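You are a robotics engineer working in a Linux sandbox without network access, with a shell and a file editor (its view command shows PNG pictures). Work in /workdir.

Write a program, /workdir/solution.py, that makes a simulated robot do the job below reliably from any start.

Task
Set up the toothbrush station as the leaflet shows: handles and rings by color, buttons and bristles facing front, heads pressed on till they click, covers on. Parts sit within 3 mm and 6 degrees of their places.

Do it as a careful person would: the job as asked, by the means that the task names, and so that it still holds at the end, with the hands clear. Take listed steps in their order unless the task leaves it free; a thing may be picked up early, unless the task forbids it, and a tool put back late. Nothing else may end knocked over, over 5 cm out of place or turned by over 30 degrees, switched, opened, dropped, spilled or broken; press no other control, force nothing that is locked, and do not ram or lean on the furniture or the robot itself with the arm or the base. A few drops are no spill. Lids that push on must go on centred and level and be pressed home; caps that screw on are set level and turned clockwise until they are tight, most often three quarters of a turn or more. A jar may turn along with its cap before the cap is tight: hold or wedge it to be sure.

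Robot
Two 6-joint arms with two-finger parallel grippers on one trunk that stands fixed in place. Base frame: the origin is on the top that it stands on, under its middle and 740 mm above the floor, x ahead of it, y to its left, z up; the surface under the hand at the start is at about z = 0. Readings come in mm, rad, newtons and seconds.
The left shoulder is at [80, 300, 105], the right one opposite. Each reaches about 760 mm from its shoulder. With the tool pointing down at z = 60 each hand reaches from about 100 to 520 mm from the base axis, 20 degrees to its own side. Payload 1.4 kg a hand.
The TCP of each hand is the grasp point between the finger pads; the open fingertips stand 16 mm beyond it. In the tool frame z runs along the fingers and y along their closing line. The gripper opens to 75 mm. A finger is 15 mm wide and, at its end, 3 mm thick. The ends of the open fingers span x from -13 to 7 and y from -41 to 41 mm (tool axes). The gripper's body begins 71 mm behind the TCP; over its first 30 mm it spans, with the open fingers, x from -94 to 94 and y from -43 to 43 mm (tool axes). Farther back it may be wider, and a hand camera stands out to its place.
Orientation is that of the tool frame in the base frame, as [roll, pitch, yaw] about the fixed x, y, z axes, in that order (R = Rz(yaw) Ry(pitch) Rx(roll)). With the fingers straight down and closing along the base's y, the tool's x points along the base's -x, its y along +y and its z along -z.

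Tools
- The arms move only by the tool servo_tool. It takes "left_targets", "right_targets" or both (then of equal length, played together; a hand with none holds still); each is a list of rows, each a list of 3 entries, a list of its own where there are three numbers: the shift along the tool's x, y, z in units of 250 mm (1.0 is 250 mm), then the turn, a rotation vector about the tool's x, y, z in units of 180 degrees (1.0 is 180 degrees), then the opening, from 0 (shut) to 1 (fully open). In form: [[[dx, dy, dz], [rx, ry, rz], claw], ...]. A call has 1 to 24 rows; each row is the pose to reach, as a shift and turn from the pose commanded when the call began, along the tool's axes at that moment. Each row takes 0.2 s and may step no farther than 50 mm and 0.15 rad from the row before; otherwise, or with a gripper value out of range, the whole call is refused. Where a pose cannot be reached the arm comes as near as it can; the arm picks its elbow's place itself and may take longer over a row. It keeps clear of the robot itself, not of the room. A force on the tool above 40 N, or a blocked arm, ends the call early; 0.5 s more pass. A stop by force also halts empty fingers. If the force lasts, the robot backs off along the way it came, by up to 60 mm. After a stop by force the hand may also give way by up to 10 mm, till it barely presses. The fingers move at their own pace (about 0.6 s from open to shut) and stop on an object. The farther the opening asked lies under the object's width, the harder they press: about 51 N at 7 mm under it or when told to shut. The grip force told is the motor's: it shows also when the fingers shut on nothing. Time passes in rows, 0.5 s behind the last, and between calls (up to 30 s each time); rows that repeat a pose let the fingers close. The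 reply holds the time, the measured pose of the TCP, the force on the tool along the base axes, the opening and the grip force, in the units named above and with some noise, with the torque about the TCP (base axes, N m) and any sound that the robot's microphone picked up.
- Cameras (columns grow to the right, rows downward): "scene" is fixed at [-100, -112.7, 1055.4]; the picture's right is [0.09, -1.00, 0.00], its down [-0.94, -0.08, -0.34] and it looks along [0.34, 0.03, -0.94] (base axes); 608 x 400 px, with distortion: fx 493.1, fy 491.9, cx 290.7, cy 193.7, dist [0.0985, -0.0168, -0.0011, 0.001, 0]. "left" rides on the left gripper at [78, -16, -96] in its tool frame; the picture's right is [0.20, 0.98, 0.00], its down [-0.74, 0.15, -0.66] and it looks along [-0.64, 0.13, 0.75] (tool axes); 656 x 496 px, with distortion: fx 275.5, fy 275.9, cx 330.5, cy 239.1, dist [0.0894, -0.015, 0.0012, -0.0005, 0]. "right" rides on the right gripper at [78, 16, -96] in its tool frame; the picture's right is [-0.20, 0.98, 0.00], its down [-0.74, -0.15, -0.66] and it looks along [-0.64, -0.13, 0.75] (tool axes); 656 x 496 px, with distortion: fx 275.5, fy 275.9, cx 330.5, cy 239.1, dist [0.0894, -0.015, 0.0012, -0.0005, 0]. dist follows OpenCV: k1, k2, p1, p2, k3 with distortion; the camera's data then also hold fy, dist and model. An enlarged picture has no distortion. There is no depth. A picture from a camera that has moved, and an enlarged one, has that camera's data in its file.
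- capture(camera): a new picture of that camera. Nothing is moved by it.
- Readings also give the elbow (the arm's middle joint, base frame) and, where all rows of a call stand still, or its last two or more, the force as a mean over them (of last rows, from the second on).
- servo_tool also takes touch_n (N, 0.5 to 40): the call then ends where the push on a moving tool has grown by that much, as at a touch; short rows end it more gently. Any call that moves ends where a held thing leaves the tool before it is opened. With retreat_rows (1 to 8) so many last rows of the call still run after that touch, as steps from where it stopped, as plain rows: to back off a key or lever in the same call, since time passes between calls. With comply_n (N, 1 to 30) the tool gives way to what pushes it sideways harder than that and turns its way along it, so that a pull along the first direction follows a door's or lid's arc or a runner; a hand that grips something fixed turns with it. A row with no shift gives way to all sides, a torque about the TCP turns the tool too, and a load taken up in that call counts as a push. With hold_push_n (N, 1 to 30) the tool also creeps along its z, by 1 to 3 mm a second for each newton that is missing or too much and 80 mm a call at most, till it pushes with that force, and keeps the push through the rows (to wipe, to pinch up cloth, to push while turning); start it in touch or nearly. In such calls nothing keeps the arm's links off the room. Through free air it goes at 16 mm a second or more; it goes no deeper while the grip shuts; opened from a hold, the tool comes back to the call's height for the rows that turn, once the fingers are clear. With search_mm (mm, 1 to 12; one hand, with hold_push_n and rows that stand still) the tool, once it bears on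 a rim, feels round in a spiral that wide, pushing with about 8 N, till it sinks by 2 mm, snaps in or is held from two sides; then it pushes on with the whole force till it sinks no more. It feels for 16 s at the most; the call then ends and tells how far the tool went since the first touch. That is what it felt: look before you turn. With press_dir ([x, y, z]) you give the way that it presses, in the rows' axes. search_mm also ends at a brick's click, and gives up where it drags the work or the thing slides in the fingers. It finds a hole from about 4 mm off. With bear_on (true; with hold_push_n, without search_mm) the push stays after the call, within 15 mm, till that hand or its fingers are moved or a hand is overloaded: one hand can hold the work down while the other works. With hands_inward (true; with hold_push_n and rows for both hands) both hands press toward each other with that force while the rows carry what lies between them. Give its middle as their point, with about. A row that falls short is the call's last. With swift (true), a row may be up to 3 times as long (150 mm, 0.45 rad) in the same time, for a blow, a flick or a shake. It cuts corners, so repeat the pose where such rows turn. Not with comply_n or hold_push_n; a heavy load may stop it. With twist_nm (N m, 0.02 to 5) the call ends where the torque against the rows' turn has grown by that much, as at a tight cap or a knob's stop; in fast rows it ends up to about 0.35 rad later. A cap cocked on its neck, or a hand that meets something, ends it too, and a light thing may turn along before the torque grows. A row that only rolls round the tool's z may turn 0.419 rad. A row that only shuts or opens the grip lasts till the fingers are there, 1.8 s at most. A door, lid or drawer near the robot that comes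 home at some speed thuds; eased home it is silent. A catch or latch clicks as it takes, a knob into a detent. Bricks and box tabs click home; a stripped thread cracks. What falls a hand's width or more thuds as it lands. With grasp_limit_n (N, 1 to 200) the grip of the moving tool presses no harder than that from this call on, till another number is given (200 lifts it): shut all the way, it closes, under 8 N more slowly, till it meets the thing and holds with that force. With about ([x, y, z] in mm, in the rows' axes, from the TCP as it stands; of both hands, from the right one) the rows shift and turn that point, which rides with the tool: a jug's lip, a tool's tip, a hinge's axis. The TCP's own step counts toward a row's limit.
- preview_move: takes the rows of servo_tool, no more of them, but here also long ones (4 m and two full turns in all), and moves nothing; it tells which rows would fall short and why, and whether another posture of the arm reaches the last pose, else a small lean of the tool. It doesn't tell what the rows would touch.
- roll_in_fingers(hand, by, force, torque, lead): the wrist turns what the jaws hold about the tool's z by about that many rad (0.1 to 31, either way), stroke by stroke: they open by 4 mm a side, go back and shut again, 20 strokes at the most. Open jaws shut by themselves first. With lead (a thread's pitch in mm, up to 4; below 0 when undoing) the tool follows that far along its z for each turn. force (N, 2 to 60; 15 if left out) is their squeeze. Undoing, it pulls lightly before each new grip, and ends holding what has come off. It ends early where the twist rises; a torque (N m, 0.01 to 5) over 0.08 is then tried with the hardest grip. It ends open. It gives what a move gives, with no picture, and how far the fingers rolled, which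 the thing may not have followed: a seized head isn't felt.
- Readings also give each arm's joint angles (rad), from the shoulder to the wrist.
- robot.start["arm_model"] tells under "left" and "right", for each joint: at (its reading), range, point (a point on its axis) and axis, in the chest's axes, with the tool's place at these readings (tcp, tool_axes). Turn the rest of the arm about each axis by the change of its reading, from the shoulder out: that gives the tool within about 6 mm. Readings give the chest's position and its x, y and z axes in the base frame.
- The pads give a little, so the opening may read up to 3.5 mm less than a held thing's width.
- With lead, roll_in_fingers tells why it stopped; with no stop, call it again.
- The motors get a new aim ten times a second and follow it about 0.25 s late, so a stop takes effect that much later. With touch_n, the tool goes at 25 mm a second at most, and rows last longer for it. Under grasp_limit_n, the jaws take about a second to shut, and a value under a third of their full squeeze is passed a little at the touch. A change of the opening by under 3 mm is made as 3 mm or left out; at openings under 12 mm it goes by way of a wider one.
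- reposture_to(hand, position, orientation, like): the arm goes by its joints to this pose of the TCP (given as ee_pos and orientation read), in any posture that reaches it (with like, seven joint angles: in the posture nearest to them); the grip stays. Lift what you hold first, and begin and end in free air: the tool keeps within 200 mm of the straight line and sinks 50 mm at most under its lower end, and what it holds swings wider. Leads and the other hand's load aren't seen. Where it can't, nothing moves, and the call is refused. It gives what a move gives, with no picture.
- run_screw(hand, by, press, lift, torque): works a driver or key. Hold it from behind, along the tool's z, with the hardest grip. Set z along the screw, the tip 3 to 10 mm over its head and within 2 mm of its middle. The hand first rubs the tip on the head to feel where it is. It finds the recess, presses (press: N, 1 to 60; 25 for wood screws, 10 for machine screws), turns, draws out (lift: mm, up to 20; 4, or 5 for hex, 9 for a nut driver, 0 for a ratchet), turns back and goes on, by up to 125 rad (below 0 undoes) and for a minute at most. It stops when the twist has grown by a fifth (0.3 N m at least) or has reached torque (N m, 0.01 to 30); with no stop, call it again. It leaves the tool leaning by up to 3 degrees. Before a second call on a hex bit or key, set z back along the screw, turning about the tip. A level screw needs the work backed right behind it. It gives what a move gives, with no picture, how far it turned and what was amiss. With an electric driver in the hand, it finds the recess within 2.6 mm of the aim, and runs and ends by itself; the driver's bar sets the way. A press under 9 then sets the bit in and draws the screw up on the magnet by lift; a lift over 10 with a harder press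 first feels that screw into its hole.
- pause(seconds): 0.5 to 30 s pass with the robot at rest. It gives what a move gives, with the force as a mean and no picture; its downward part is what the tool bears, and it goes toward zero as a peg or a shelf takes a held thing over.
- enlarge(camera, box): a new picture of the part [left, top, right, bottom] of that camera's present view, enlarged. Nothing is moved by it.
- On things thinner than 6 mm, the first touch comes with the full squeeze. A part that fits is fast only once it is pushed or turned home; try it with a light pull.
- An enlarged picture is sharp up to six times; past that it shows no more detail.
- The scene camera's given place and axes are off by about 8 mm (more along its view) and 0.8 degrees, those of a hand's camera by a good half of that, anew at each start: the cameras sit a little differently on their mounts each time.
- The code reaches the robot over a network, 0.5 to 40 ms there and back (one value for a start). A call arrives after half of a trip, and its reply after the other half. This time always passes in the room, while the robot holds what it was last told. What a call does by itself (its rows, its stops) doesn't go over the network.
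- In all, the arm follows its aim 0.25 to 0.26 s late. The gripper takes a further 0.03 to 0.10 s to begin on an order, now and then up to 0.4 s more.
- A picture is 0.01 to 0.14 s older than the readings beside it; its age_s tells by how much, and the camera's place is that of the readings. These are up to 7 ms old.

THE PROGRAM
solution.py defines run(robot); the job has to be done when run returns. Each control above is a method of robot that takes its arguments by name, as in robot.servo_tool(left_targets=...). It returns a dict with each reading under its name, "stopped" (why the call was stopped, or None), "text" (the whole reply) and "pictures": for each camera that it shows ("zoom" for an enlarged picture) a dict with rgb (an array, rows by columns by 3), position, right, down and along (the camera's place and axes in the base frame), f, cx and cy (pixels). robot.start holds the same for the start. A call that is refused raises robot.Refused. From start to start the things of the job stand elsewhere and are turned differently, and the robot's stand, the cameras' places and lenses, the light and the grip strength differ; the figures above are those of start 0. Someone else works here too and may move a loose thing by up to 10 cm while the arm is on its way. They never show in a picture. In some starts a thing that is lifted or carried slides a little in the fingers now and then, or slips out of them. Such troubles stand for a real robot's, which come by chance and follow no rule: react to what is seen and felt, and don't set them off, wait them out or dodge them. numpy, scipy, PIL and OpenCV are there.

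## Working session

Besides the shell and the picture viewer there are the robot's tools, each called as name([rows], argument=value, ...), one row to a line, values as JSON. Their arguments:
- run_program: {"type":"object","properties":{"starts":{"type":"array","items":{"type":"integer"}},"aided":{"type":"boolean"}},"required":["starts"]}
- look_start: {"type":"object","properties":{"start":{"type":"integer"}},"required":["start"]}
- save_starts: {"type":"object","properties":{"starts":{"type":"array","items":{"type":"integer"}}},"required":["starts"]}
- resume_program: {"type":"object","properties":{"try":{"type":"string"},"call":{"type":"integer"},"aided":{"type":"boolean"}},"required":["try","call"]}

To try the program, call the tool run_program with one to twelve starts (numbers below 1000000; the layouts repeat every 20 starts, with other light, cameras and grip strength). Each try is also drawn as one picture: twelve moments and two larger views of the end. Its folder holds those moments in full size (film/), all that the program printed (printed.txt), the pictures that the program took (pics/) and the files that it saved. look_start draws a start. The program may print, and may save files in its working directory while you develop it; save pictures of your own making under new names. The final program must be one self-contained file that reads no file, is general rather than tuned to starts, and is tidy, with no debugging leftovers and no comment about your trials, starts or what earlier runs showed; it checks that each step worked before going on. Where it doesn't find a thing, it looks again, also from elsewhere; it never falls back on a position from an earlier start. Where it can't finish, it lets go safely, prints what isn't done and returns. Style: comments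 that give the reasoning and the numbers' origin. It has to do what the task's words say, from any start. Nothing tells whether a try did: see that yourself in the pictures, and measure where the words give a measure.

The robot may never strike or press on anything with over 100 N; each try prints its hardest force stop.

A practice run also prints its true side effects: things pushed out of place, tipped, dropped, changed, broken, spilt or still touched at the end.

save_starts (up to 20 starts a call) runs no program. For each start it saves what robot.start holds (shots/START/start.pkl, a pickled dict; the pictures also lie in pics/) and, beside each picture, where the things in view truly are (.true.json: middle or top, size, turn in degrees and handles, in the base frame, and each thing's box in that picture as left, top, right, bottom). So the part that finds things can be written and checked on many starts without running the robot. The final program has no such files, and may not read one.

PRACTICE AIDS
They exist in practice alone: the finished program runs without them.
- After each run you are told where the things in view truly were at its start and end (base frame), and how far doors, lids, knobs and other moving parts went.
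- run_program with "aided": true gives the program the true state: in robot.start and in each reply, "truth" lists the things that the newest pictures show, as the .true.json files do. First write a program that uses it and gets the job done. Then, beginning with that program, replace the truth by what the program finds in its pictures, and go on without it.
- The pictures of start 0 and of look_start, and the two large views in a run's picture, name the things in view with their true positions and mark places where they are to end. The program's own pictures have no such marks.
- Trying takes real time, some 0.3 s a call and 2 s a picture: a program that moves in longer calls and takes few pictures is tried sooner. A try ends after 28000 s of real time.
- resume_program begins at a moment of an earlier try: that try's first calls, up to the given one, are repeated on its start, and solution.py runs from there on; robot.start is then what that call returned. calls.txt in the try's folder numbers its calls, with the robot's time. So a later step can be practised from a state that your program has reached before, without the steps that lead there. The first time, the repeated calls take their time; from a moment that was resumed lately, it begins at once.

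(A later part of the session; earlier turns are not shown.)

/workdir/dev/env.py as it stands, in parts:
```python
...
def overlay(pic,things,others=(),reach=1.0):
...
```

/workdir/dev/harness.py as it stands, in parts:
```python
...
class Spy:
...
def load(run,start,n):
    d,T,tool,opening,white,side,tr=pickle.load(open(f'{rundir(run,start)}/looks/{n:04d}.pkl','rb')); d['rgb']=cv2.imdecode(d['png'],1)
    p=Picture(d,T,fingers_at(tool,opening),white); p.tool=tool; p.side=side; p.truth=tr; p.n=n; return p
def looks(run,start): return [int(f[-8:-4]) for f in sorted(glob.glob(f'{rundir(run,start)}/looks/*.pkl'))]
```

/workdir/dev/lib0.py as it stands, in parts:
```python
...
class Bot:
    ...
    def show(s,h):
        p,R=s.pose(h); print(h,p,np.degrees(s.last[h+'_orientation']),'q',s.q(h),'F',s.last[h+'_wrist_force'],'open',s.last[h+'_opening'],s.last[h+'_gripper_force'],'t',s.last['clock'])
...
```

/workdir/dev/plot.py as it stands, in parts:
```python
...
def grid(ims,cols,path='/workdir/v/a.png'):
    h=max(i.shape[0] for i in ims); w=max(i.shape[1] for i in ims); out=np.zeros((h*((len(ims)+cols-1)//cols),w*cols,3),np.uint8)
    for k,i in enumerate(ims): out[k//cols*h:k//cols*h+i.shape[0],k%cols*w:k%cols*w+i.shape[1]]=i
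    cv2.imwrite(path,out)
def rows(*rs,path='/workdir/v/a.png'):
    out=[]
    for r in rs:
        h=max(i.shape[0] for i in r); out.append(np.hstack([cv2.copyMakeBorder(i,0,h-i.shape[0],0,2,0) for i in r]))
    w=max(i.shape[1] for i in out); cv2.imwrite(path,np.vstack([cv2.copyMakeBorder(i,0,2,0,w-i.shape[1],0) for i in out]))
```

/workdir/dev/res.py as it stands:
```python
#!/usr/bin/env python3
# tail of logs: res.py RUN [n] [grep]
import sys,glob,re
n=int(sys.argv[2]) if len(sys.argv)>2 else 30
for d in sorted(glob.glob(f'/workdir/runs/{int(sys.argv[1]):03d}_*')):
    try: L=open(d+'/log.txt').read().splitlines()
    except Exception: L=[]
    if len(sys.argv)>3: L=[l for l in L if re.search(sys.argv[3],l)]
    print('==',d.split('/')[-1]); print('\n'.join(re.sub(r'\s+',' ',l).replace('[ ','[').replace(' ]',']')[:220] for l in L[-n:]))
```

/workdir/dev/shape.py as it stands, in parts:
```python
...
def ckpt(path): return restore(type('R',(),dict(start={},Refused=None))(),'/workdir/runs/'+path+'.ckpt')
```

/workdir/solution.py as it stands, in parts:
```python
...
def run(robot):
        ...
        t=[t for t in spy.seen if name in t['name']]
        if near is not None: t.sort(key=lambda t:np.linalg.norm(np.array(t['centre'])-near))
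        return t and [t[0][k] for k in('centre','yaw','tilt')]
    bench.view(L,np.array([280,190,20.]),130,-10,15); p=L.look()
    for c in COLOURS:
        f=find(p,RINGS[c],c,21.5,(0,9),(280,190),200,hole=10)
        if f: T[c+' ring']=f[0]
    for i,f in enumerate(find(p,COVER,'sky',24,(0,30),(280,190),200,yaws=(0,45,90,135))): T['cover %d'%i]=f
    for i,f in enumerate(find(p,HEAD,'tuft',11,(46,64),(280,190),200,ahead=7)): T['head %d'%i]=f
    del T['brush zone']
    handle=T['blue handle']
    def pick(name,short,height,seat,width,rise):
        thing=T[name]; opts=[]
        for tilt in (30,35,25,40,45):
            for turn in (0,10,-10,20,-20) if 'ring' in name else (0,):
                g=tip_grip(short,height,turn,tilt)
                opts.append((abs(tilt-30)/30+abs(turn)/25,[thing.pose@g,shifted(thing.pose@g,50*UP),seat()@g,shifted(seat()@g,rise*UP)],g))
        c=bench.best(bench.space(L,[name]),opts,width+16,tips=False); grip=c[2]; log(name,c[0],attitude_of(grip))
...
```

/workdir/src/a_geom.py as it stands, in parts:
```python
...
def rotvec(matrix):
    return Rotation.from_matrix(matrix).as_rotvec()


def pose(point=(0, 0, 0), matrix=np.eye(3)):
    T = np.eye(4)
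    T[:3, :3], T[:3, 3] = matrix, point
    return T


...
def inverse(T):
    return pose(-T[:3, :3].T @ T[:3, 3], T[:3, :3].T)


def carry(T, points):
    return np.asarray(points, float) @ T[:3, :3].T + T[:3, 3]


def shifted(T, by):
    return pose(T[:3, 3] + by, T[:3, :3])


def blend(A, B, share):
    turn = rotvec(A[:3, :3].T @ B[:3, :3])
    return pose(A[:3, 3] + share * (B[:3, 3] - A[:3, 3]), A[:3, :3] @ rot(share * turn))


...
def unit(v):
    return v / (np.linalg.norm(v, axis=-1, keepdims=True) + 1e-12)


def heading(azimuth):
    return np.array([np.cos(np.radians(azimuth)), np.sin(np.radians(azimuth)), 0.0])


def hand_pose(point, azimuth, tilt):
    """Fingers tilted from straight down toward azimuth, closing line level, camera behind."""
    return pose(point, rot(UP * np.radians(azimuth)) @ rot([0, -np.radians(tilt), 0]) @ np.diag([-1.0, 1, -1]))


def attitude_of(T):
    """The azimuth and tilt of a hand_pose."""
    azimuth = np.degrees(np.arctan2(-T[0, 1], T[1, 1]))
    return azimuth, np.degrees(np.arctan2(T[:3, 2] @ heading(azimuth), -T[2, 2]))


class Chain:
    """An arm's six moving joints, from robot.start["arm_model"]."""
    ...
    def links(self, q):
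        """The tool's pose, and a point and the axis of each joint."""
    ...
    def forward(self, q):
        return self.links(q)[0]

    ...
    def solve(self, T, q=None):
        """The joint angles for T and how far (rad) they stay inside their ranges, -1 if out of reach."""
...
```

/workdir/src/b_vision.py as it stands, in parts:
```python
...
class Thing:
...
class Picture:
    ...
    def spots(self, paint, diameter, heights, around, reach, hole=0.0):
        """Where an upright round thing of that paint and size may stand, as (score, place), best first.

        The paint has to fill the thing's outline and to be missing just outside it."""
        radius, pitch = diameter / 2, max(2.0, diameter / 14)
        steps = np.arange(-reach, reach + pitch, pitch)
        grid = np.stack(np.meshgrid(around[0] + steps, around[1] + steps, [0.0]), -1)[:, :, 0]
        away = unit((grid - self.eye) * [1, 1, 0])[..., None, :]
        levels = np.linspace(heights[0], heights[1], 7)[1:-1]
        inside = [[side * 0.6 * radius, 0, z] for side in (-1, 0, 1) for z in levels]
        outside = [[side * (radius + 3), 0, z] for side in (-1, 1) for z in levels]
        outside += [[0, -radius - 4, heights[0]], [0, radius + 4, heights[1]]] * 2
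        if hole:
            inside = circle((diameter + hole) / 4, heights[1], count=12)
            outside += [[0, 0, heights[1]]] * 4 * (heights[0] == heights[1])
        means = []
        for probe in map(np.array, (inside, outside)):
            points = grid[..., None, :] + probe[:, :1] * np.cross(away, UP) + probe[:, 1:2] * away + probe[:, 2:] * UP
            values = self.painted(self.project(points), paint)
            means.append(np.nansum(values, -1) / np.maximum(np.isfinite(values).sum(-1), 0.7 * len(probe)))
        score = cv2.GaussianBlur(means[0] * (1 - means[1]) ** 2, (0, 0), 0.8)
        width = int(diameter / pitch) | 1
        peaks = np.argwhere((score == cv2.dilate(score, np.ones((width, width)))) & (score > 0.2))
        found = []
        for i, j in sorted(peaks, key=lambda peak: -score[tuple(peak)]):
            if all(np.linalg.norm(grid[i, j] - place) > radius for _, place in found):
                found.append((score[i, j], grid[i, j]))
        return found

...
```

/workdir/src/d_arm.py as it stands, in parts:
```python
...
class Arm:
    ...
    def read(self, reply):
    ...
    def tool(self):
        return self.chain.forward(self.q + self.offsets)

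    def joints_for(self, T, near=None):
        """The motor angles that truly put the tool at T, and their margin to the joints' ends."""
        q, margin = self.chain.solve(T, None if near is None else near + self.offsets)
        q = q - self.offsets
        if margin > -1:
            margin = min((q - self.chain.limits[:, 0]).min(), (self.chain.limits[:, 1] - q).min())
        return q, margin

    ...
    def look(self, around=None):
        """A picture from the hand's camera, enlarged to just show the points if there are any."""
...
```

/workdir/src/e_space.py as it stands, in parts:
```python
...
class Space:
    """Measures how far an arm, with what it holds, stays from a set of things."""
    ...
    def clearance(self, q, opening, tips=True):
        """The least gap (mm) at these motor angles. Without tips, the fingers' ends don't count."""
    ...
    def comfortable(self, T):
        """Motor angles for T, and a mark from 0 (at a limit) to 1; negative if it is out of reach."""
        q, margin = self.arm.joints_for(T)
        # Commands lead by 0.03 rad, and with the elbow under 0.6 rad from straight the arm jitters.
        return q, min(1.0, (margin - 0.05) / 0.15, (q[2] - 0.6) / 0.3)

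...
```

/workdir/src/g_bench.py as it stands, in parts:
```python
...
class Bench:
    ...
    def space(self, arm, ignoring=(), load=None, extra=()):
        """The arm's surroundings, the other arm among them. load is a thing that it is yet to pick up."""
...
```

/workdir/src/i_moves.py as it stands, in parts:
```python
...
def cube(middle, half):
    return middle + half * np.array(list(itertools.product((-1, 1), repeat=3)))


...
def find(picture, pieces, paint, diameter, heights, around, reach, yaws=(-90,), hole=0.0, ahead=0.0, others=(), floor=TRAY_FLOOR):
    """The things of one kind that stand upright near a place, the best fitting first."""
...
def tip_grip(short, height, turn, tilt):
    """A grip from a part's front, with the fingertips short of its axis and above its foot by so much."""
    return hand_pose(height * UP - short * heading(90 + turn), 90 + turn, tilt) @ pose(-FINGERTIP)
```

```bash
cd /workdir; sed -i 's/\* 4 \* (heights\[0\] == heights\[1\])/* (4 if heights[0] == heights[1] else 0)/' src/b_vision.py
cat > dev/t.py <<'E'
exec(open('/workdir/dev/env.py').read())
from plot import *
log=print
p=load(14,0,looks(14,0)[-1]); A=[]; t=time.time()
for c in COLOURS: A+=find(p,RINGS[c],c,21.5,(0,9),(280,190),200,hole=10)
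A+=find(p,COVER,'sky',24,(0,30),(280,190),200,yaws=(0,45,90,135))
A+=find(p,HEAD,'tuft',11,(46,64),(280,190),200,ahead=7); print(time.time()-t)
rows([cv2.resize(overlay(p,A),None,fx=1.6,fy=1.6)])
E
python dev/t.py
```

```text
  find blue 0.96 0.78 [289.81 223.9    4.08] -90
  find blue 0.29 0.2 [232.3  386.33   3.78] -90
  find pink 0.88 0.97 [290.15 106.08   4.14] -90
  find pink 0.39 0.32 [435.24 277.22   3.95] -90
  find pink 0.35 0.82 [437.97 288.59   4.01] -90
  find green 0.93 1.0 [290.35 283.99   4.15] -90
  find green 0.61 0.12 [422.56 100.19   4.04] -90
  find green 0.24 0.3 [479.93  61.74   4.  ] -90
  find green 0.21 0.31 [472.32  77.21   4.07] -90
  find orange 0.87 0.76 [289.98 164.59   4.1 ] -90
  find orange 0.4 0.56 [332.72 386.06   4.16] -90
  find orange 0.36 0.36 [309.88 385.17   3.93] -90
  find orange 0.24 0.26 [258.73 391.64   4.05] -90
  find orange 0.21 0.29 [224.13 391.44   4.09] -90
  find sky 0.96 0.73 [234.84 223.56   3.98] 93
  find sky 0.91 0.6 [231.05 268.     4.02] 110
  find sky 0.72 0.66 [234.74 164.03   3.96] -14
  find sky 0.71 0.61 [241.44 126.59   3.96] 11
  find sky 0.55 0.31 [398.57 160.65   4.  ] 46
  find sky 0.5 0.41 [406.27 228.16   4.  ] 134
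  find sky 0.3 0.17 [390.63 304.     3.98] 44
  find tuft 0.7 0.41 [223.19 147.35   3.99] -79
  find tuft 0.22 0.55 [352.87 224.87   3.44] -90
2.002344846725464
```

View /workdir/v/a.png

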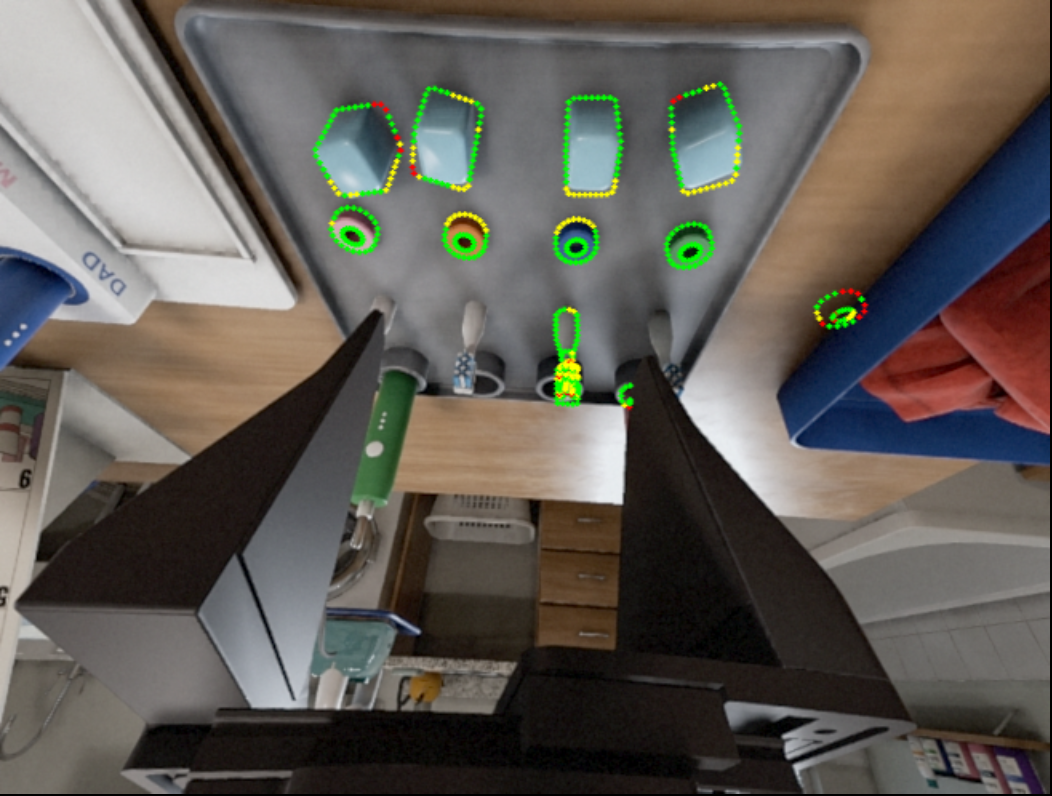

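```bash
cd /workdir; python - <<'E'
s=open('solution.py').read()
s=s.replace("    for i,f in enumerate(find(p,HEAD,'tuft',11,(46,64),(280,190),200,ahead=7)): T['head %d'%i]=f\n","    for i,c in enumerate(COLLARS): T['head %d'%i]=Thing(HEAD,T['tray'].pose@pose(c+64*FRONT))\n    L.look(cube(np.array([260,190,15.]),np.array([50,120,15]))); L.look(cube(np.array([345,190,35.]),np.array([15,110,35])))\n")
s=s.replace("(280,190),200,hole=10)","(280,190),120,hole=10)")
open('solution.py','w').write(s)
E
```

```text
(no output)
```

resume_program(try="013_start0", call=151, aided=true)

```text
start 0: the program ran to its end; ended at 244 s after 19 calls; force stops 0; side effects: none; picture: runs/015_start0/film.png
truly, at the start (base frame, mm): toothbrush station middle [306.0, -97.0, 18.0], turned -84.0 degrees; drip insert middle [236.0, -435.0, 12.0], turned -101.0 degrees; rinsing tumbler middle [318.0, -518.0, 40.0], turned -101.0 degrees; travel toothpaste middle [345.0, -385.0, 47.0], turned -101.0 degrees; floss pot middle [332.0, -450.0, 21.0], turned -101.0 degrees; blue brush handle middle [403.0, 160.0, 74.0], turned -90.0 degrees; blue name ring middle [282.0, 220.0, 9.0], turned -90.0 degrees; bristle cover middle [222.0, 265.0, 19.0], turned 28.0 degrees; pink brush handle middle [403.0, 280.0, 74.0], turned -90.0 degrees; pink name ring middle [282.0, 100.0, 9.0], turned -90.0 degrees; bristle cover middle [225.0, 220.0, 19.0], turned -90.0 degrees; green brush handle middle [403.0, 100.0, 74.0], turned -90.0 degrees; green name ring middle [282.0, 280.0, 9.0], turned -90.0 degrees; bristle cover middle [225.0, 160.0, 19.0], turned -90.0 degrees; orange brush handle middle [403.0, 220.0, 74.0], turned -90.0 degrees; orange name ring middle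 [282.0, 160.0, 9.0], turned -90.0 degrees
truly, at the end (base frame, mm): toothbrush station middle [209.0, -20.0, 18.0], turned 179.0 degrees; drip insert middle [236.0, -435.0, 12.0], turned -101.0 degrees; rinsing tumbler middle [318.0, -518.0, 40.0], turned -101.0 degrees; travel toothpaste middle [345.0, -385.0, 47.0], turned -101.0 degrees; floss pot middle [332.0, -450.0, 21.0], turned -101.0 degrees; blue brush handle middle [304.0, -61.0, 82.0], turned 177.0 degrees; blue name ring middle [282.0, 220.0, 9.0], turned -90.0 degrees; bristle cover middle [222.0, 265.0, 19.0], turned 28.0 degrees; pink brush handle middle [403.0, 280.0, 74.0], turned -90.0 degrees; pink name ring middle [282.0, 100.0, 9.0], turned -90.0 degrees; bristle cover middle [225.0, 220.0, 19.0], turned -90.0 degrees; green brush handle middle [403.0, 100.0, 74.0], turned -90.0 degrees; green name ring middle [282.0, 280.0, 9.0], turned -90.0 degrees; bristle cover middle [225.0, 160.0, 19.0], turned -90.0 degrees; orange brush handle middle [113.0, -57.0, 82.0], turned 177.0 degrees; orange name ring middle [282.0, 160.0, 9.0], turned -90.0 degrees
correction = pictures[1].pose @ inverse(before) @ bench.right.correction
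                             ~~~~~~~~~~~~~~~~~~~~~~~~~~~~~~~~~~~^~~~~~~~~~~~~~~~~~~~~~~~
ValueError: matmul: Input operand 1 does not have enough dimensions (has 0, gufunc core with signature (n?,k),(k,m?)->(n?,m?) requires 1)
```

```bash
cd /workdir; python dev/res.py 15 130 '^(?!  find)'
```

```text
== 015_start0
blue ring 0.5 (np.float64(90.0), np.float64(45.0))
 examine blue ring [292.05 220.84 4.43] -89.8 0.0 moved [1.97 -2.77 0.35] (0.46875, 32) [4.29 0.15 1.68 0.68 0.7 4.99] 157
 examine blue ring [288.92 222.51 2.8] -90.0 0.0 moved [-1.15 -1.1 -1.28] (0.6, 25) [2.58 0.14 1.08 0.68 0.7 4.98] 159
[[282.0, 220.0, 9.0], -90.0, 0]
settled [48.26 -3.34 -37.4] 1.695820893272598
opening 0.0 29.5
lifted 0.0 [-0.9 1.9 -3.2]
 examine blue ring [263.25 238.41 -6.85] -90.9 7.4 moved [0. 0. 0.] (0.0, 111) [3. 3. 2. 0.7 0.7 5.] 165
 post 0 None
Traceback (most recent call last):
 File "<string>", line 35, in run
 File "solution.py", line 64, in run
 goal,pts=hover('blue ring',thing,grip,seat,27.3,['blue handle'],22)
 ~~~~~^^^^^^^^^^^^^^^^^^^^^^^^^^^^^^^^^^^^^^^^^^^^^^^^^^^^^
 File "solution.py", line 51, in hover
 measure(bench,name,targets,pts+(6*UP if h==18 else 0),d)
 ~~~~~~~^^^^^^^^^^^^^^^^^^^^^^^^^^^^^^^^^^^^^^^^^^^^^^^^^
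 File "/workdir/src/i_moves.py", line 94, in measure
 bench.right.correction = pictures[1].pose @ inverse(before) @ bench.right.correction
 ~~~~~~~~~~~~~~~~~~~~~~~~~~~~~~~~~~~^~~~~~~~~~~~~~~~~~~~~~~~
ValueError: matmul: Input operand 1 does not have enough dimensions (has 0, gufunc core with signature (n?,k),(k,m?)->(n?,m?) requires 1)
```

```bash
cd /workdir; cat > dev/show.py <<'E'
#!/usr/bin/env python3
# show.py RUN START cols width n1 n2 ...   (upright)
exec(open('/workdir/dev/env.py').read())
from plot import *
run,start,cols,w=sys.argv[1:5]; w=int(w); ims=[]; al=looks(run,start); ns=[]
for a in sys.argv[5:]:
    lo,hi=(a.split('-')*2)[:2]; ns+=[n for n in al if int(lo)<=n<=int(hi)]
for n in ns:
    p=load(run,start,n); im=cv2.resize(overlay(p,[]),(w,w*496//656),interpolation=cv2.INTER_AREA)[::-1,::-1].copy(); cv2.putText(im,f'{n} {p.side[0]}',(5,20),0,.6,(0,255,255),2); ims.append(im)
grid(ims,int(cols)); print(ns)
E
python dev/show.py 15 0 3 480 154-165; grep -c . runs/015_start0/calls.txt; tail -19 runs/015_start0/calls.txt | tr '\n' ';'
```

```text
[154, 155, 157, 159, 165]
170
152 216.5 s servo_tool;153 216.5 s capture;154 217.8 s enlarge;155 217.9 s enlarge;156 220.6 s servo_tool;157 220.6 s enlarge;158 221.9 s servo_tool;159 221.9 s enlarge;160 224.3 s servo_tool;161 227.1 s servo_tool;162 230.2 s servo_tool;163 231.4 s servo_tool;164 232.3 s servo_tool;165 232.4 s enlarge;166 238.4 s servo_tool;167 240.1 s servo_tool;168 244.3 s servo_tool;169 244.4 s enlarge;170 244.5 s enlarge;
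```

View /workdir/v/a.png

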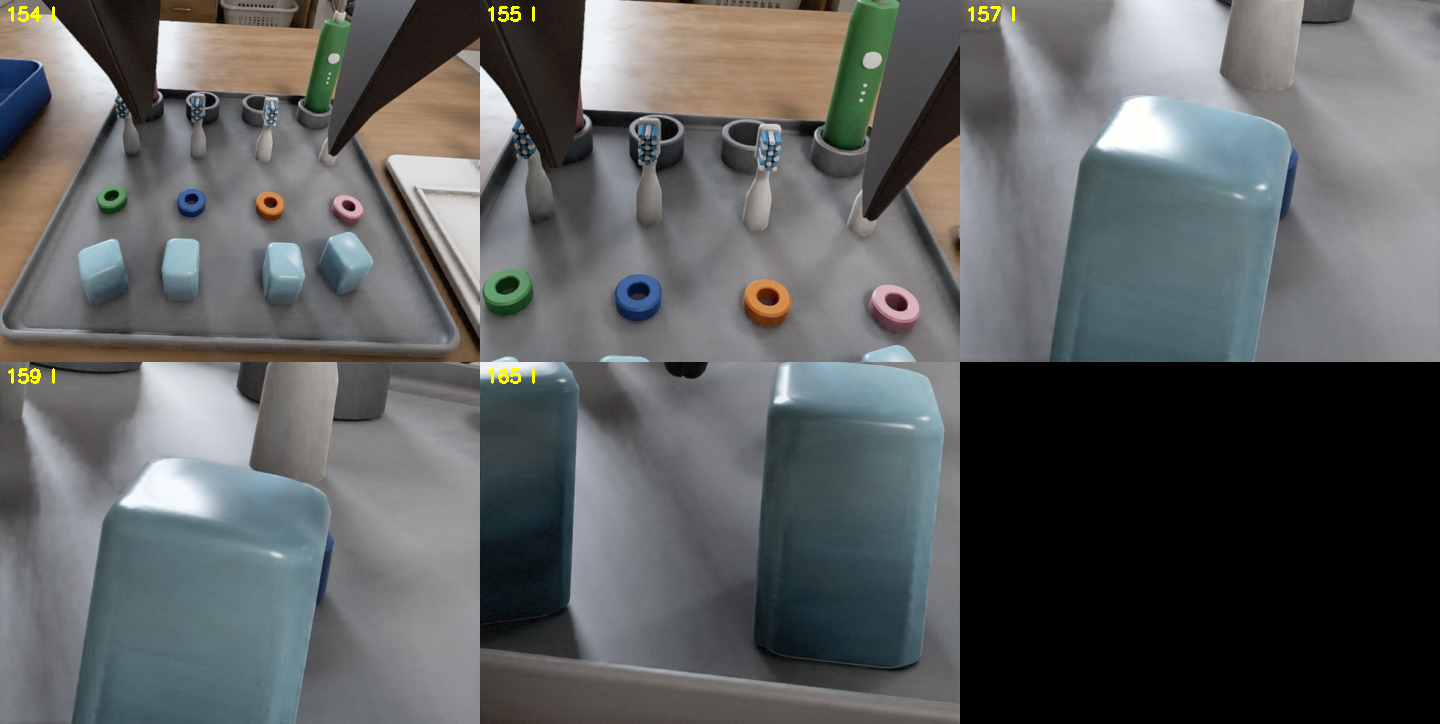

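```bash
cd /workdir; cat > dev/t.py <<'E'
exec(open('/workdir/dev/env.py').read())
from plot import *
log=lambda *a:None
b=ckpt('013_start0/two'); T=b.things; L=b.left
p=load(15,0,153)
for c in COLOURS: T[c+' ring']=find(p,RINGS[c],c,21.5,(0,9),(280,190),120,hole=10)[0]
for i,f in enumerate(find(p,COVER,'sky',24,(0,30),(280,190),200,yaws=(0,45,90,135))): T['cover %d'%i]=f
for i,c in enumerate(COLLARS): T['head %d'%i]=Thing(HEAD,T['tray'].pose@pose(c+64*FRONT))
del T['brush zone']
sp=b.space(L,['blue ring']); seat=T['blue handle'].pose@pose(112.7*UP); th=T['blue ring']
for tilt in (15,20,25,30,35,45):
    g=tip_grip(3,1.8,0,tilt); out=[]
    for P in [th.pose@g,shifted(th.pose@g,50*UP),seat@g,shifted(seat@g,45*UP)]:
        q,m=sp.comfortable(P); out.append((round(m,2),round(sp.clearance(q,37,False))))
    print(tilt,[(float(a),b_) for a,b_ in out],sp.comfortable(th.pose@g)[0])
print(L.chain.limits.T)
for n in (157,159,165): q=load(15,0,n); print(q.tool[:3,3],attitude_of(q.tool),L.joints_for(q.tool)[0], q.eye)
print(L.chain.points)
E
python dev/t.py
```

```text
15 [(1.0, 12), (1.0, 25), (0.46, -23), (-2.11, -18)] [ 0.33 -0.11  2.33  0.71  1.66  0.32]
20 [(1.0, 11), (1.0, 25), (1.0, -21), (-0.28, -11)] [ 0.35 -0.19  2.41  0.63  1.7   0.34]
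25 [(1.0, 16), (1.0, 25), (1.0, -21), (0.76, -4)] [ 0.38 -0.27  2.49  0.55  1.74  0.35]
30 [(1.0, 20), (1.0, 25), (1.0, -13), (1.0, 0)] [ 0.41 -0.35  2.57  0.48  1.78  0.36]
35 [(1.0, 17), (1.0, 25), (1.0, -3), (1.0, 6)] [ 0.45 -0.43  2.64  0.4   1.83  0.38]
45 [(1.0, 11), (1.0, 25), (1.0, 13), (1.0, 14)] [ 0.53 -0.59  2.8   0.25  1.94  0.4 ]
[[-2.58 -1.54  0.03 -1.54  0.03 -2.06]
 [ 3.02  2.06  3.05  1.54  3.11  2.06]]
[233.6  220.43  74.42] (np.float64(-0.1612583766045582), np.float64(46.036902681200424)) [ 0.75 -0.88  2.67  0.73  2.08  0.58] [116.01 207.69  79.75]
[243.15 222.97  61.14] (np.float64(0.3156185960235284), np.float64(45.11260864508101)) [ 0.68 -0.82  2.7   0.64  2.04  0.53] [125.77 209.2   68.22]
[211.83 238.52  53.73] (np.float64(-1.382961733310524), np.float64(36.980654955232595)) [ 0.71 -0.82  2.66  0.85  2.02  0.55] [ 96.26 226.23  76.31]
[[ 60.  300.   64.1]
 [ 80.  299.8 105. ]
 [191.  298.6 344.6]
 [442.9 295.9 356. ]
 [482.3 295.5 282. ]
 [442.7 295.3 246.7]]
```

View /workdir/runs/015_start0/film.png

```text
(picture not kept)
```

```bash
cd /workdir; cp solution.py dev/exp_parts.py; cat > solution.py <<'E'
exec(open('/workdir/dev/env.py').read())
@guarded
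def run(robot):
    out=[]
    for side in ('left',):
        L=Arm(Spy(robot),side); back=inverse(L.command); base=L.chain.base
        for z in (22,70,130,220):
            for tilt in (0,10,20,30,45):
                for az in (0,-35,35,-70,70,-100,100):
                    Ts=[hand_pose(base+r*heading(-25)+z*UP,az-25,tilt) for r in range(330,90,-10)]
                    rows=[[list((back@T)[:3,3]/250),list(rotvec((back@T)[:3,:3])/np.pi),0.6] for T in Ts]
                    try: r=robot.preview_move(**{side+'_targets':rows}); out.append((z,tilt,az,Ts,{k:v for k,v in r.items() if k!='pictures'}))
                    except Exception as e: log(z,tilt,az,e)
    pickle.dump((L.chain.__dict__,out),open('prev.pkl','wb'))
    for o in out[::23]: log(o[:3],o[4]['text'][:600])
E
```

```text
(no output)
```

run_program(starts=[0], aided=true)

```text
start 0: the program ran to its end; ended at 6 s after 140 calls; force stops 0; side effects: none; picture: runs/016_start0/film.png
truly, at the start (base frame, mm): toothbrush station middle [306.0, -97.0, 18.0], turned -84.0 degrees; drip insert middle [236.0, -435.0, 12.0], turned -101.0 degrees; rinsing tumbler middle [318.0, -518.0, 40.0], turned -101.0 degrees; travel toothpaste middle [345.0, -385.0, 47.0], turned -101.0 degrees; floss pot middle [332.0, -450.0, 21.0], turned -101.0 degrees; blue brush handle middle [403.0, 160.0, 74.0], turned -90.0 degrees; blue name ring middle [282.0, 220.0, 9.0], turned -90.0 degrees; bristle cover middle [222.0, 265.0, 19.0], turned 28.0 degrees; pink brush handle middle [403.0, 280.0, 74.0], turned -90.0 degrees; pink name ring middle [282.0, 100.0, 9.0], turned -90.0 degrees; bristle cover middle [225.0, 220.0, 19.0], turned -90.0 degrees; green brush handle middle [403.0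, 100.0, 74.0], turned -90.0 degrees; green name ring middle [282.0, 280.0, 9.0], turned -90.0 degrees; bristle cover middle [225.0, 160.0, 19.0], turned -90.0 degrees; orange brush handle middle [403.0, 220.0, 74.0], turned -90.0 degrees; orange name ring middle [282.0, 160.0, 9.0], turned -90.0 degrees
truly, at the end (base frame, mm): toothbrush station middle [306.0, -97.0, 18.0], turned -84.0 degrees; drip insert middle [236.0, -435.0, 12.0], turned -101.0 degrees; rinsing tumbler middle [318.0, -518.0, 40.0], turned -101.0 degrees; travel toothpaste middle [345.0, -385.0, 47.0], turned -101.0 degrees; floss pot middle [332.0, -450.0, 21.0], turned -101.0 degrees; blue brush handle middle [403.0, 160.0, 74.0], turned -90.0 degrees; blue name ring middle [282.0, 220.0, 9.0], turned -90.0 degrees; bristle cover middle [222.0, 265.0, 19.0], turned 28.0 degrees; pink brush handle middle [403.0, 280.0, 74.0], turned -90.0 degrees; pink name ring middle [282.0, 100.0, 9.0], turned -90.0 degrees; bristle cover middle [225.0, 220.0, 19.0], turned -90.0 degrees; green brush handle middle [403.0, 100.0, 74.0], turned -90.0 degrees; green name ring middle [282.0, 280.0, 9.0], turned -90.0 degrees; bristle cover middle [225.0, 160.0, 19.0], turned -90.0 degrees; orange brush handle middle [403.0, 220.0, 74.0], turned -90.0 degrees; orange name ring middle [282.0, 160.0, 9.0], turned -90.0 degrees
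```

```bash
cd /workdir; cut -c1-700 runs/016_start0/log.txt | head -12
```

```text
(22, 0, 0) left hand would fall short: row 19, 20, 21, 22, 23, 24 (row 19: the arm would meet the robot's body; short by 12.0 mm and 0.0 rad; no clear posture reaches the last pose from here; it does with the tool turned by [0.489, 0.175, 0.0] rad about the base axes)
(22, 30, 35) left hand would fall short: row 18, 19, 23, 24 (row 18: the arm would meet the robot's body; short by 4.0 mm and 0.0 rad; no clear posture reaches the last pose from here; it does with the tool turned by [-0.087, 0.524, 0.0] rad about the base axes)
(70, 10, 70) left hand would fall short: row 22, 23, 24 (row 22: the arm would meet the robot's body; short by 7.0 mm and 0.0 rad; no clear posture reaches the last pose from here)
(70, 45, 100) left hand would fall short: row 1, 2, 3, 4, 5, 6, 7, 8, 9, 10, 11, 12, 13, 14, 15, 16, 17, 18, 19, 20, 21, 22, 23, 24 (row 1: joint 6 at its end (1 is at the shoulder); short by 5.0 mm and 0.035 rad; no clear posture reaches the last pose from here)
(130, 30, -35) every row is in reach
(220, 10, -70) left hand would fall short: row 1, 2, 3, 4, 5, 6, 7, 8, 9, 10, 11, 12, 13, 14, 15, 16, 17, 18, 19, 20, 21, 22, 23, 24 (row 1: joint 4 at its end (1 is at the shoulder); short by 66.0 mm and 0.628 rad; no clear posture reaches the last pose from here)
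(220, 45, -100) left hand would fall short: row 1, 2, 3, 4, 5, 6, 7, 8, 9, 10, 11, 12, 13, 14, 15, 16, 17, 18, 19, 20, 21, 22, 23, 24 (row 1: joint 4 at its end (1 is at the shoulder); short by 79.0 mm and 1.03 rad; no clear posture reaches the last pose from here)
```

```bash
cd /workdir; cat > dev/t.py <<'E'
exec(open('/workdir/dev/env.py').read())
import re
cd,out=pickle.load(open('runs/016_start0/prev.pkl','rb')); ch=Chain.__new__(Chain); ch.__dict__=cd
b=ckpt('013_start0/two'); L=b.left; L.offsets=np.zeros(6); L.chain=ch
sp=Space(L,[b.things['left base']])
tab={}; pts=[]
for z,tilt,az,Ts,r in out:
    m=re.search(r'row ([\d, ]+) \(row \d+: ([^;]*)',r['text'])
    if not m: tab[z,tilt,az]='   -       '; continue
    first=int(m.group(1).split(',')[0]); why=m.group(2)
    q,_=ch.solve(Ts[first-1])
    tab[z,tilt,az]='%3d %s%4.1f%3d'%(340-10*first,'B' if 'body' in why else 'j' if 'joint' in why else '?',q[2],sp.clearance(q,45,False))
for z in (22,70,130,220):
    for tilt in (0,10,20,30,45): print('z%3d t%2d'%(z,tilt),' | '.join(tab[z,tilt,az] for az in (-100,-70,-35,0,35,70,100)))
E
python dev/t.py
```

```text
z 22 t 0 120 B 2.6  2 | 120 B 2.6  3 | 140 B 2.5-10 | 150 B 2.4-29 |    -        | 120 B 2.6  3 | 130 B 2.6 12
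z 22 t10 130 B 2.6 13 | 120 B 2.6 -1 | 150 B 2.6 -5 | 180 B 2.5-21 |    -        | 120 B 2.6 -1 | 130 B 2.6 11
z 22 t20 130 B 2.6 12 | 120 B 2.6 -3 | 150 B 2.6 -8 | 190 B 2.6-15 | 100 B 2.7-25 | 130 B 2.6  5 | 120 B 2.6  2
z 22 t30 140 j 2.5 23 | 120 B 2.7 -4 | 140 B 2.7 -6 | 200 B 2.7 -7 | 160 B 2.7  7 | 130 B 2.6  5 | 140 j 2.5 23
z 22 t45 330 j 1.7 11 | 120 B 2.6 -2 | 150 B 2.8-11 | 200 B 2.9 -9 | 180 B 2.8 11 | 120 B 2.6 -1 | 330 j 1.7 11
z 70 t 0 120 B 2.5 12 | 110 B 2.4  4 | 120 B 2.4-13 | 130 B 2.3-27 |    -        | 110 B 2.4  4 | 120 B 2.5 12
z 70 t10 120 B 2.4 12 | 120 B 2.4  7 | 130 B 2.4 -9 | 150 B 2.4-27 |    -        | 120 B 2.4  7 | 120 B 2.4 12
z 70 t20 120 B 2.4 14 | 130 B 2.4 11 | 130 B 2.5-11 | 180 B 2.4-22 | 100 B 2.5 -3 | 120 B 2.5  3 | 110 B 2.4  5
z 70 t30 140 j 2.4 25 | 130 B 2.5  8 | 150 B 2.5 -9 | 200 B 2.5-22 | 100 B 2.6-11 | 130 B 2.5  8 | 140 j 2.4 25
z 70 t45 330 j 1.6 25 | 130 B 2.5  6 | 150 B 2.6-12 | 210 B 2.7-12 | 130 B 2.6-13 | 130 B 2.5  6 | 330 j 1.6 25
z130 t 0 100 j 2.2 16 | 100 B 2.2 17 |    -        |    -        |    -        | 100 B 2.2 18 | 100 j 2.2 18
z130 t10 120 j 2.2 25 | 100 B 2.2 16 |    -        |    -        |    -        | 100 B 2.2 16 | 120 j 2.2 25
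z130 t20 150 j 2.1 25 | 100 B 2.2 14 |    -        |    -        |    -        |    -        | 150 j 2.1 25
z130 t30 210 j 1.9 25 | 110 j 2.2 20 |    -        | 140 B 2.3-24 |    -        | 120 j 2.2 25 | 210 j 1.9 25
z130 t45 330 j 1.4 25 | 150 j 2.2 25 | 110 j 2.4 -6 | 200 B 2.5-19 | 110 j 2.4 10 | 150 j 2.2 25 | 330 j 1.4 25
z220 t 0 330 j 1.1 25 | 330 j 1.0 25 | 330 j 0.8 25 | 330 j 0.7  7 | 330 j 0.8 25 | 330 j 1.0 25 | 330 j 1.1 25
z220 t10 330 j 1.0 25 | 330 j 1.0 25 | 330 j 1.0 25 | 330 j 1.0 25 | 330 j 1.0 25 | 330 j 1.0 25 | 330 j 1.0 25
z220 t20 330 j 1.0 25 | 330 j 1.1 25 | 160 j 1.8 25 | 130 j 1.8 18 | 160 j 1.8 25 | 330 j 1.1 25 | 330 j 1.0 25
z220 t30 330 j 0.9 25 | 330 j 1.2 25 | 130 j 1.9 25 |    -        | 130 j 1.9 25 | 330 j 1.2 25 | 330 j 0.9 25
z220 t45 330 j 0.9 25 | 320 j 1.4 25 | 140 j 2.0 25 |    -        | 140 j 2.0 25 | 330 j 1.3 25 | 330 j 0.9 25
```

```bash
cd /workdir; python - <<'E'
s=open('solution.py').read()
s=s.replace("for z in (22,70,130,220):","for z in (25,60,100):").replace("for tilt in (0,10,20,30,45):","for tilt in (-30,-15,0,15,30,42):").replace("for az in (0,-35,35,-70,70,-100,100):","for az in (-85,-55,-40,-25,-12,0,12,25,40,55,85):")
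s=s.replace("range(330,90,-10)","range(226,82,-6)").replace("out[::23]","out[:1]")
open('solution.py','w').write(s)
E
```

```text
(no output)
```

run_program(starts=[0], aided=true)

```text
start 0: the program ran to its end; ended at 8 s after 198 calls; force stops 0; side effects: none; picture: runs/017_start0/film.png
truly, at the start (base frame, mm): toothbrush station middle [306.0, -97.0, 18.0], turned -84.0 degrees; drip insert middle [236.0, -435.0, 12.0], turned -101.0 degrees; rinsing tumbler middle [318.0, -518.0, 40.0], turned -101.0 degrees; travel toothpaste middle [345.0, -385.0, 47.0], turned -101.0 degrees; floss pot middle [332.0, -450.0, 21.0], turned -101.0 degrees; blue brush handle middle [403.0, 160.0, 74.0], turned -90.0 degrees; blue name ring middle [282.0, 220.0, 9.0], turned -90.0 degrees; bristle cover middle [222.0, 265.0, 19.0], turned 28.0 degrees; pink brush handle middle [403.0, 280.0, 74.0], turned -90.0 degrees; pink name ring middle [282.0, 100.0, 9.0], turned -90.0 degrees; bristle cover middle [225.0, 220.0, 19.0], turned -90.0 degrees; green brush handle middle [403.0, 100.0, 74.0], turned -90.0 degrees; green name ring middle [282.0, 280.0, 9.0], turned -90.0 degrees; bristle cover middle [225.0, 160.0, 19.0], turned -90.0 degrees; orange brush handle middle [403.0, 220.0, 74.0], turned -90.0 degrees; orange name ring middle [282.0, 160.0, 9.0], turned -90.0 degrees
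truly, at the end (base frame, mm): toothbrush station middle [306.0, -97.0, 18.0], turned -84.0 degrees; drip insert middle [236.0, -435.0, 12.0], turned -101.0 degrees; rinsing tumbler middle [318.0, -518.0, 40.0], turned -101.0 degrees; travel toothpaste middle [345.0, -385.0, 47.0], turned -101.0 degrees; floss pot middle [332.0, -450.0, 21.0], turned -101.0 degrees; blue brush handle middle [403.0, 160.0, 74.0], turned -90.0 degrees; blue name ring middle [282.0, 220.0, 9.0], turned -90.0 degrees; bristle cover middle [222.0, 265.0, 19.0], turned 28.0 degrees; pink brush handle middle [403.0, 280.0, 74.0], turned -90.0 degrees; pink name ring middle [282.0, 100.0, 9.0], turned -90.0 degrees; bristle cover middle [225.0, 220.0, 19.0], turned -90.0 degrees; green brush handle middle [403.0, 100.0, 74.0], turned -90.0 degrees; green name ring middle [282.0, 280.0, 9.0], turned -90.0 degrees; bristle cover middle [225.0, 160.0, 19.0], turned -90.0 degrees; orange brush handle middle [403.0, 220.0, 74.0], turned -90.0 degrees; orange name ring middle [282.0, 160.0, 9.0], turned -90.0 degrees
```

```bash
cd /workdir; cat > dev/selfc.py <<'E'
exec(open('/workdir/dev/env.py').read())
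import re
B=[];F=[];tab={}
for run,r0,dr in (('016',340,10),('017',232,6)):
    cd,out=pickle.load(open(f'runs/{run}_start0/prev.pkl','rb')); ch=Chain.__new__(Chain); ch.__dict__=cd
    for z,tilt,az,Ts,r in out:
        m=re.search(r'row ([\d, ]+) \(row \d+: ([^;]*)',r['text'])
        first=int(m.group(1).split(',')[0]) if m else 25; why=m.group(2) if m else ''
        tab[run,z,tilt,az]='%3d%s'%(r0-dr*first,'B' if 'body' in why else 'j') if m else '  - '
        if 'body' in why and first>1: B.append((ch.solve(blend(Ts[first-2],Ts[first-1],.5))[0],(z,tilt,az)))
        elif first>1: F.append((ch.solve(Ts[first-2])[0],(z,tilt,az)))
if __name__=='__main__':
  print('        '+'    '.join('%4d'%a for a in (-85,-55,-40,-25,-12,0,12,25,40,55,85)))
  for z in (25,60,100):
    for tilt in (-30,-15,0,15,30,42): print('z%3d t%3d'%(z,tilt),'    '.join(tab['017',z,tilt,az] for az in (-85,-55,-40,-25,-12,0,12,25,40,55,85)))
E
python dev/selfc.py
```

```text
         -85     -55     -40     -25     -12       0      12      25      40      55      85
z 25 t-30 124B    100B    100B    100B    100B     94B      -       -       -       -     106B
z 25 t-15 118B    100B    124B    130B    130B    124B    106B      -       -      88B    118B
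z 25 t  0 124B    106B    130B    154B    160B    154B    130B    106B     88B    106B    124B
z 25 t 15 124B    124B    142B    178B    190B    190B    166B    124B    106B    124B    124B
z 25 t 30 124B    124B    118B    184B    202B    202B    184B    124B    118B    130B    124B
z 25 t 42 154j    124B    142B    172B    196B    202B    208B    202B    160B    130B    154j
z 60 t-30 112B     88B     88B     88B     88B      -       -       -       -      88B    112B
z 60 t-15 118B     94B    100B    106B    106B    106B     88B      -       -      94B    118B
z 60 t  0 124B    106B    112B    142B    148B    142B    112B      -      88B    106B    124B
z 60 t 15 124B    124B    118B    166B    172B    172B    142B     88B    100B    118B    124B
z 60 t 30 124B    136B    136B    190B    208B    208B    178B    130B    118B    130B    124B
z 60 t 42 154j    136B    130B    196B    214B    214B    196B    136B    130B    136B    154j
z100 t-30 106B    100B    226j    226j    226j    226j    226j    226j    226j    100B    100B
z100 t-15 106B    100B     88B      -      88B      -       -       -      88B    100B    106B
z100 t  0 106B    100B     88B     94B    106B    100B      -       -      88B    100B    106B
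z100 t 15 112B    106B     94B    124B    142B    136B      -       -      88B    100B    112B
z100 t 30 112j    106B     88B    166B    184B    184B    142B      -      94B    106B    112j
z100 t 42 154j    118B    112B    196B    214B    214B    184B     94B    112B    118B    154j
```

```bash
cd /workdir; cat > dev/t.py <<'E'
__name__='x'
exec(open('/workdir/dev/selfc.py').read())
local=np.vstack([FINGER_SKIN[s]+[0,s*22.5,0] for s in (-1,1)]+[PALM_SKIN['left']])
def prep(q):
    T,J,A=ch.links(q); return carry(T,local),J,A
PB=[prep(q) for q,_ in B]; PF=[prep(q) for q,_ in F]
def seg(P,a,b):
    u=unit(b-a); t=np.clip((P-a)@u,0,np.linalg.norm(b-a)); return np.linalg.norm(P-a-t[:,None]*u,axis=1)
def parts(x,P,J,A):
    c,h,a,b,d,s=x
    return [ (seg(P,ch.base,ch.base+h*UP)-c).min(), (seg(P,J[1]-a*A[1],J[1]+a*A[1])-b).min(), (seg(P,J[1]+s*unit(J[2]-J[1]),J[2])-d).min()]
def res(x): return np.r_[[min(parts(x,*p)) for p in PB],[min(0,min(parts(x,*p))) for p in PF]]
best=min((least_squares(res,x0,loss='soft_l1',f_scale=4) for x0 in ([40,50,20,30,25,0],[55,20,30,25,20,50],[50,80,10,35,30,0])),key=lambda r:r.cost)
x=best.x; r=res(x); print(x,np.percentile(r[:len(B)],[0,5,25,50,75,95,100]),np.sort(r[len(B):])[:6])
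for (q,k),p,e in zip(B,PB,r):
    if e>9 or e<-14: print(k,round(e),np.round(parts(x,*p)),end=' | ')
E
python dev/t.py | tr -s ' '
```

```text
[ 40.94 118.46 0. 46.03 18.28 0. ] [-28.97 -17.11 -8.55 0.21 9.21 15.99 20.12] [-20.73 -13.3 -10.68 -3.87 -3.59 -2.02]
(22, 0, 0) -18 [ -3. -18. 2.] | (22, 0, 100) 16 [41. 16. 44.] | (22, 10, 0) -17 [ 8. -17. 11.] | (22, 10, -100) 17 [41. 17. 45.] | (22, 10, 100) 15 [40. 15. 43.] | (22, 20, 35) -23 [ -6. -23. 5.] | (22, 20, 70) 9 [34. 9. 37.] | (22, 20, -100) 16 [40. 16. 44.] | (22, 30, 35) 9 [29. 9. 37.] | (22, 45, 35) 20 [40. 20. 48.] | (70, 0, -100) 15 [33. 15. 43.] | (70, 0, 100) 15 [34. 15. 43.] | (70, 10, -70) 11 [29. 11. 39.] | (70, 10, 70) 11 [29. 11. 39.] | (70, 10, -100) 16 [35. 16. 44.] | (70, 10, 100) 16 [34. 16. 44.] | (70, 20, 0) -16 [ -3. -16. 8.] | (70, 20, -70) 15 [36. 15. 43.] | (70, 20, -100) 18 [37. 18. 46.] | (70, 20, 100) 9 [27. 9. 37.] | (70, 30, 0) -18 [ 7. -18. 9.] | (70, 30, -70) 12 [34. 12. 39.] | (70, 30, 70) 12 [34. 12. 39.] | (70, 45, -70) 10 [34. 10. 38.] | (70, 45, 70) 10 [34. 10. 38.] | (130, 0, -70) 15 [37. 15. 43.] | (130, 0, 70) 15 [37. 15. 43.] | (130, 10, -70) 15 [36. 15. 43.] | (130, 10, 70) 15 [36. 15. 43.] | (130, 20, -70) 16 [34. 16. 44.] | (130, 45, 0) -16 [ 3. -16. 11.] | (25, -30, -85) 20 [41. 20. 47.] | (25, 0, -85) 11 [34. 11. 39.] | (25, 0, 0) -14 [ -1. -14. 4.] | (25, 0, 12) -17 [ -7. -17. 8.] | (25, 0, 25) -17 [ -7. -17. 4.] | (25, 0, 85) 11 [34. 11. 39.] | (25, 15, -85) 9 [34. 9. 37.] | (25, 15, -25) -14 [ 4. -14. 13.] | (25, 15, -12) -19 [ 5. -19. 8.] | (25, 15, 0) -16 [ 9. -16. 12.] | (25, 15, 25) -26 [-10. -26. 2.] | (25, 15, 85) 9 [34. 9. 37.] | (25, 30, -85) 10 [34. 10. 37.] | (25, 30, -40) -25 [ -4. -25. 3.] | (25, 30, 25) -29 [-12. -29. -1.] | (25, 30, 40) -25 [ -4. -25. 3.]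 | (25, 30, 85) 10 [34. 10. 38.] | (25, 42, -40) -15 [ 8. -15. 12.] | (25, 42, 25) 16 [32. 16. 44.] | (60, -30, -85) 10 [30. 10. 37.] | (60, -30, 85) 10 [30. 10. 37.] | (60, -15, -85) 12 [30. 12. 40.] | (60, -15, 85) 12 [30. 12. 40.] | (60, 0, -85) 15 [34. 15. 43.] | (60, 0, 85) 15 [34. 15. 43.] | (60, 15, -85) 13 [34. 13. 41.] | (60, 15, -12) -17 [ -9. -17. 2.] | (60, 15, 0) -16 [ -6. -16. 5.] | (60, 15, 12) -17 [ -8. -17. 11.] | (60, 15, 85) 13 [34. 13. 41.] | (60, 30, -85) 14 [35. 14. 41.] | (60, 30, -12) -14 [ 8. -14. 13.] | (60, 30, 25) -21 [-10. -21. 6.] | (60, 30, 85) 14 [36. 14. 41.] | (60, 42, 12) -14 [ 10. -14. 13.] | (60, 42, 25) -26 [ -7. -26. 2.] | (100, -30, -85) 17 [34. 17. 41.] | (100, -30, -55) 14 [34. 14. 26.] | (100, -30, 55) 14 [34. 14. 42.] | (100, -30, 85) 12 [28. 12. 36.] | (100, -15, -85) 15 [32. 15. 43.] | (100, -15, -55) 12 [36. 12. 35.] | (100, -15, 55) 12 [36. 12. 40.] | (100, -15, 85) 15 [32. 15. 43.] | (100, 0, -85) 13 [30. 13. 41.] | (100, 0, -55) 9 [31. 9. 37.] | (100, 0, 55) 9 [31. 9. 37.] | (100, 0, 85) 13 [30. 13. 41.] | (100, 15, -85) 16 [35. 16. 44.] | (100, 15, -55) 10 [26. 10. 38.] | (100, 15, 85) 16 [35. 16. 44.] | (100, 30, -25) -15 [ -4. -15. 13.] | (100, 30, -12) -16 [-11. -16. 4.] | (100, 30, 0) -15 [ -8. -15. 7.] | (100, 30, 12) -16 [ -7. -16. 11.] | 
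```

```bash
cd /workdir; cat > dev/t.py <<'E'
__name__='x'
exec(open('/workdir/dev/selfc.py').read())
TB=np.array([ch.forward(q) for q,_ in B]); TF=np.array([ch.forward(q) for q,_ in F])
def d(T,p,h):
    P=T[:,:3,:3]@p+T[:,:3,3]-ch.base; P[:,2]=np.maximum(0,P[:,2]-h); return np.linalg.norm(P,axis=1)
def cl(x,T): return np.minimum(d(T,x[0:3],x[8])-x[3],d(T,np.array([x[4],0,x[5]]),x[7])-x[6])
def res(x): return np.r_[cl(x,TB),np.minimum(0,cl(x,TF))]
best=min((least_squares(res,x0,loss='soft_l1',f_scale=4) for x0 in ([94,-19,-106,72,-30,-90,125,h,h2] for h in (100,150,200) for h2 in (100,150,200))),key=lambda r:r.cost)
x=best.x; r=res(x); print(x,np.percentile(r[:len(B)],[0,5,25,50,75,95,100]),np.sort(r[len(B):])[:6])
print([(k,round(e)) for (q,k),e in zip(B,r) if e>7])
E
python dev/t.py | tr -s ' '
```

```text
[ 92.29 -17.29 -102.13 75.05 -35.73 -39.2 132.18 92.03 107.86] [-17.63 -11.33 -3.96 0.77 5.23 12.61 49.15] [-17.05 -10.64 -8.66 -8.08 -7.86 -7.42]
[((22, 0, -70), 9), ((22, 0, 70), 9), ((22, 20, 70), 11), ((22, 30, 35), 37), ((22, 30, 70), 7), ((22, 45, 35), 49), ((70, 0, -35), 10), ((70, 10, -70), 7), ((70, 10, 70), 7), ((70, 20, -70), 14), ((70, 30, -70), 10), ((70, 30, 70), 10), ((130, 0, -70), 12), ((130, 0, 70), 12), ((130, 10, -70), 12), ((130, 10, 70), 12), ((130, 20, -70), 11), ((25, -30, -85), 9), ((25, -30, -40), 12), ((25, -30, -25), 12), ((25, -30, -12), 14), ((25, -30, 0), 12), ((25, -15, -40), 8), ((25, 15, -55), 10), ((25, 15, 55), 10), ((25, 30, 55), 8), ((25, 42, 12), 17), ((25, 42, 25), 40), ((25, 42, 40), 31), ((60, -30, -12), 9), ((60, -15, -40), 8), ((60, -15, -25), 13), ((60, -15, -12), 12), ((60, -15, 0), 14), ((60, 15, -55), 11), ((60, 30, -55), 15), ((60, 30, 55), 9), ((60, 42, -55), 9), ((60, 42, 12), 7), ((60, 42, 55), 9), ((100, -30, -55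), 8), ((100, -30, 55), 8), ((100, -15, -12), 8), ((100, 0, -12), 19), ((100, 0, 0), 14), ((100, 42, 0), 7)]
```

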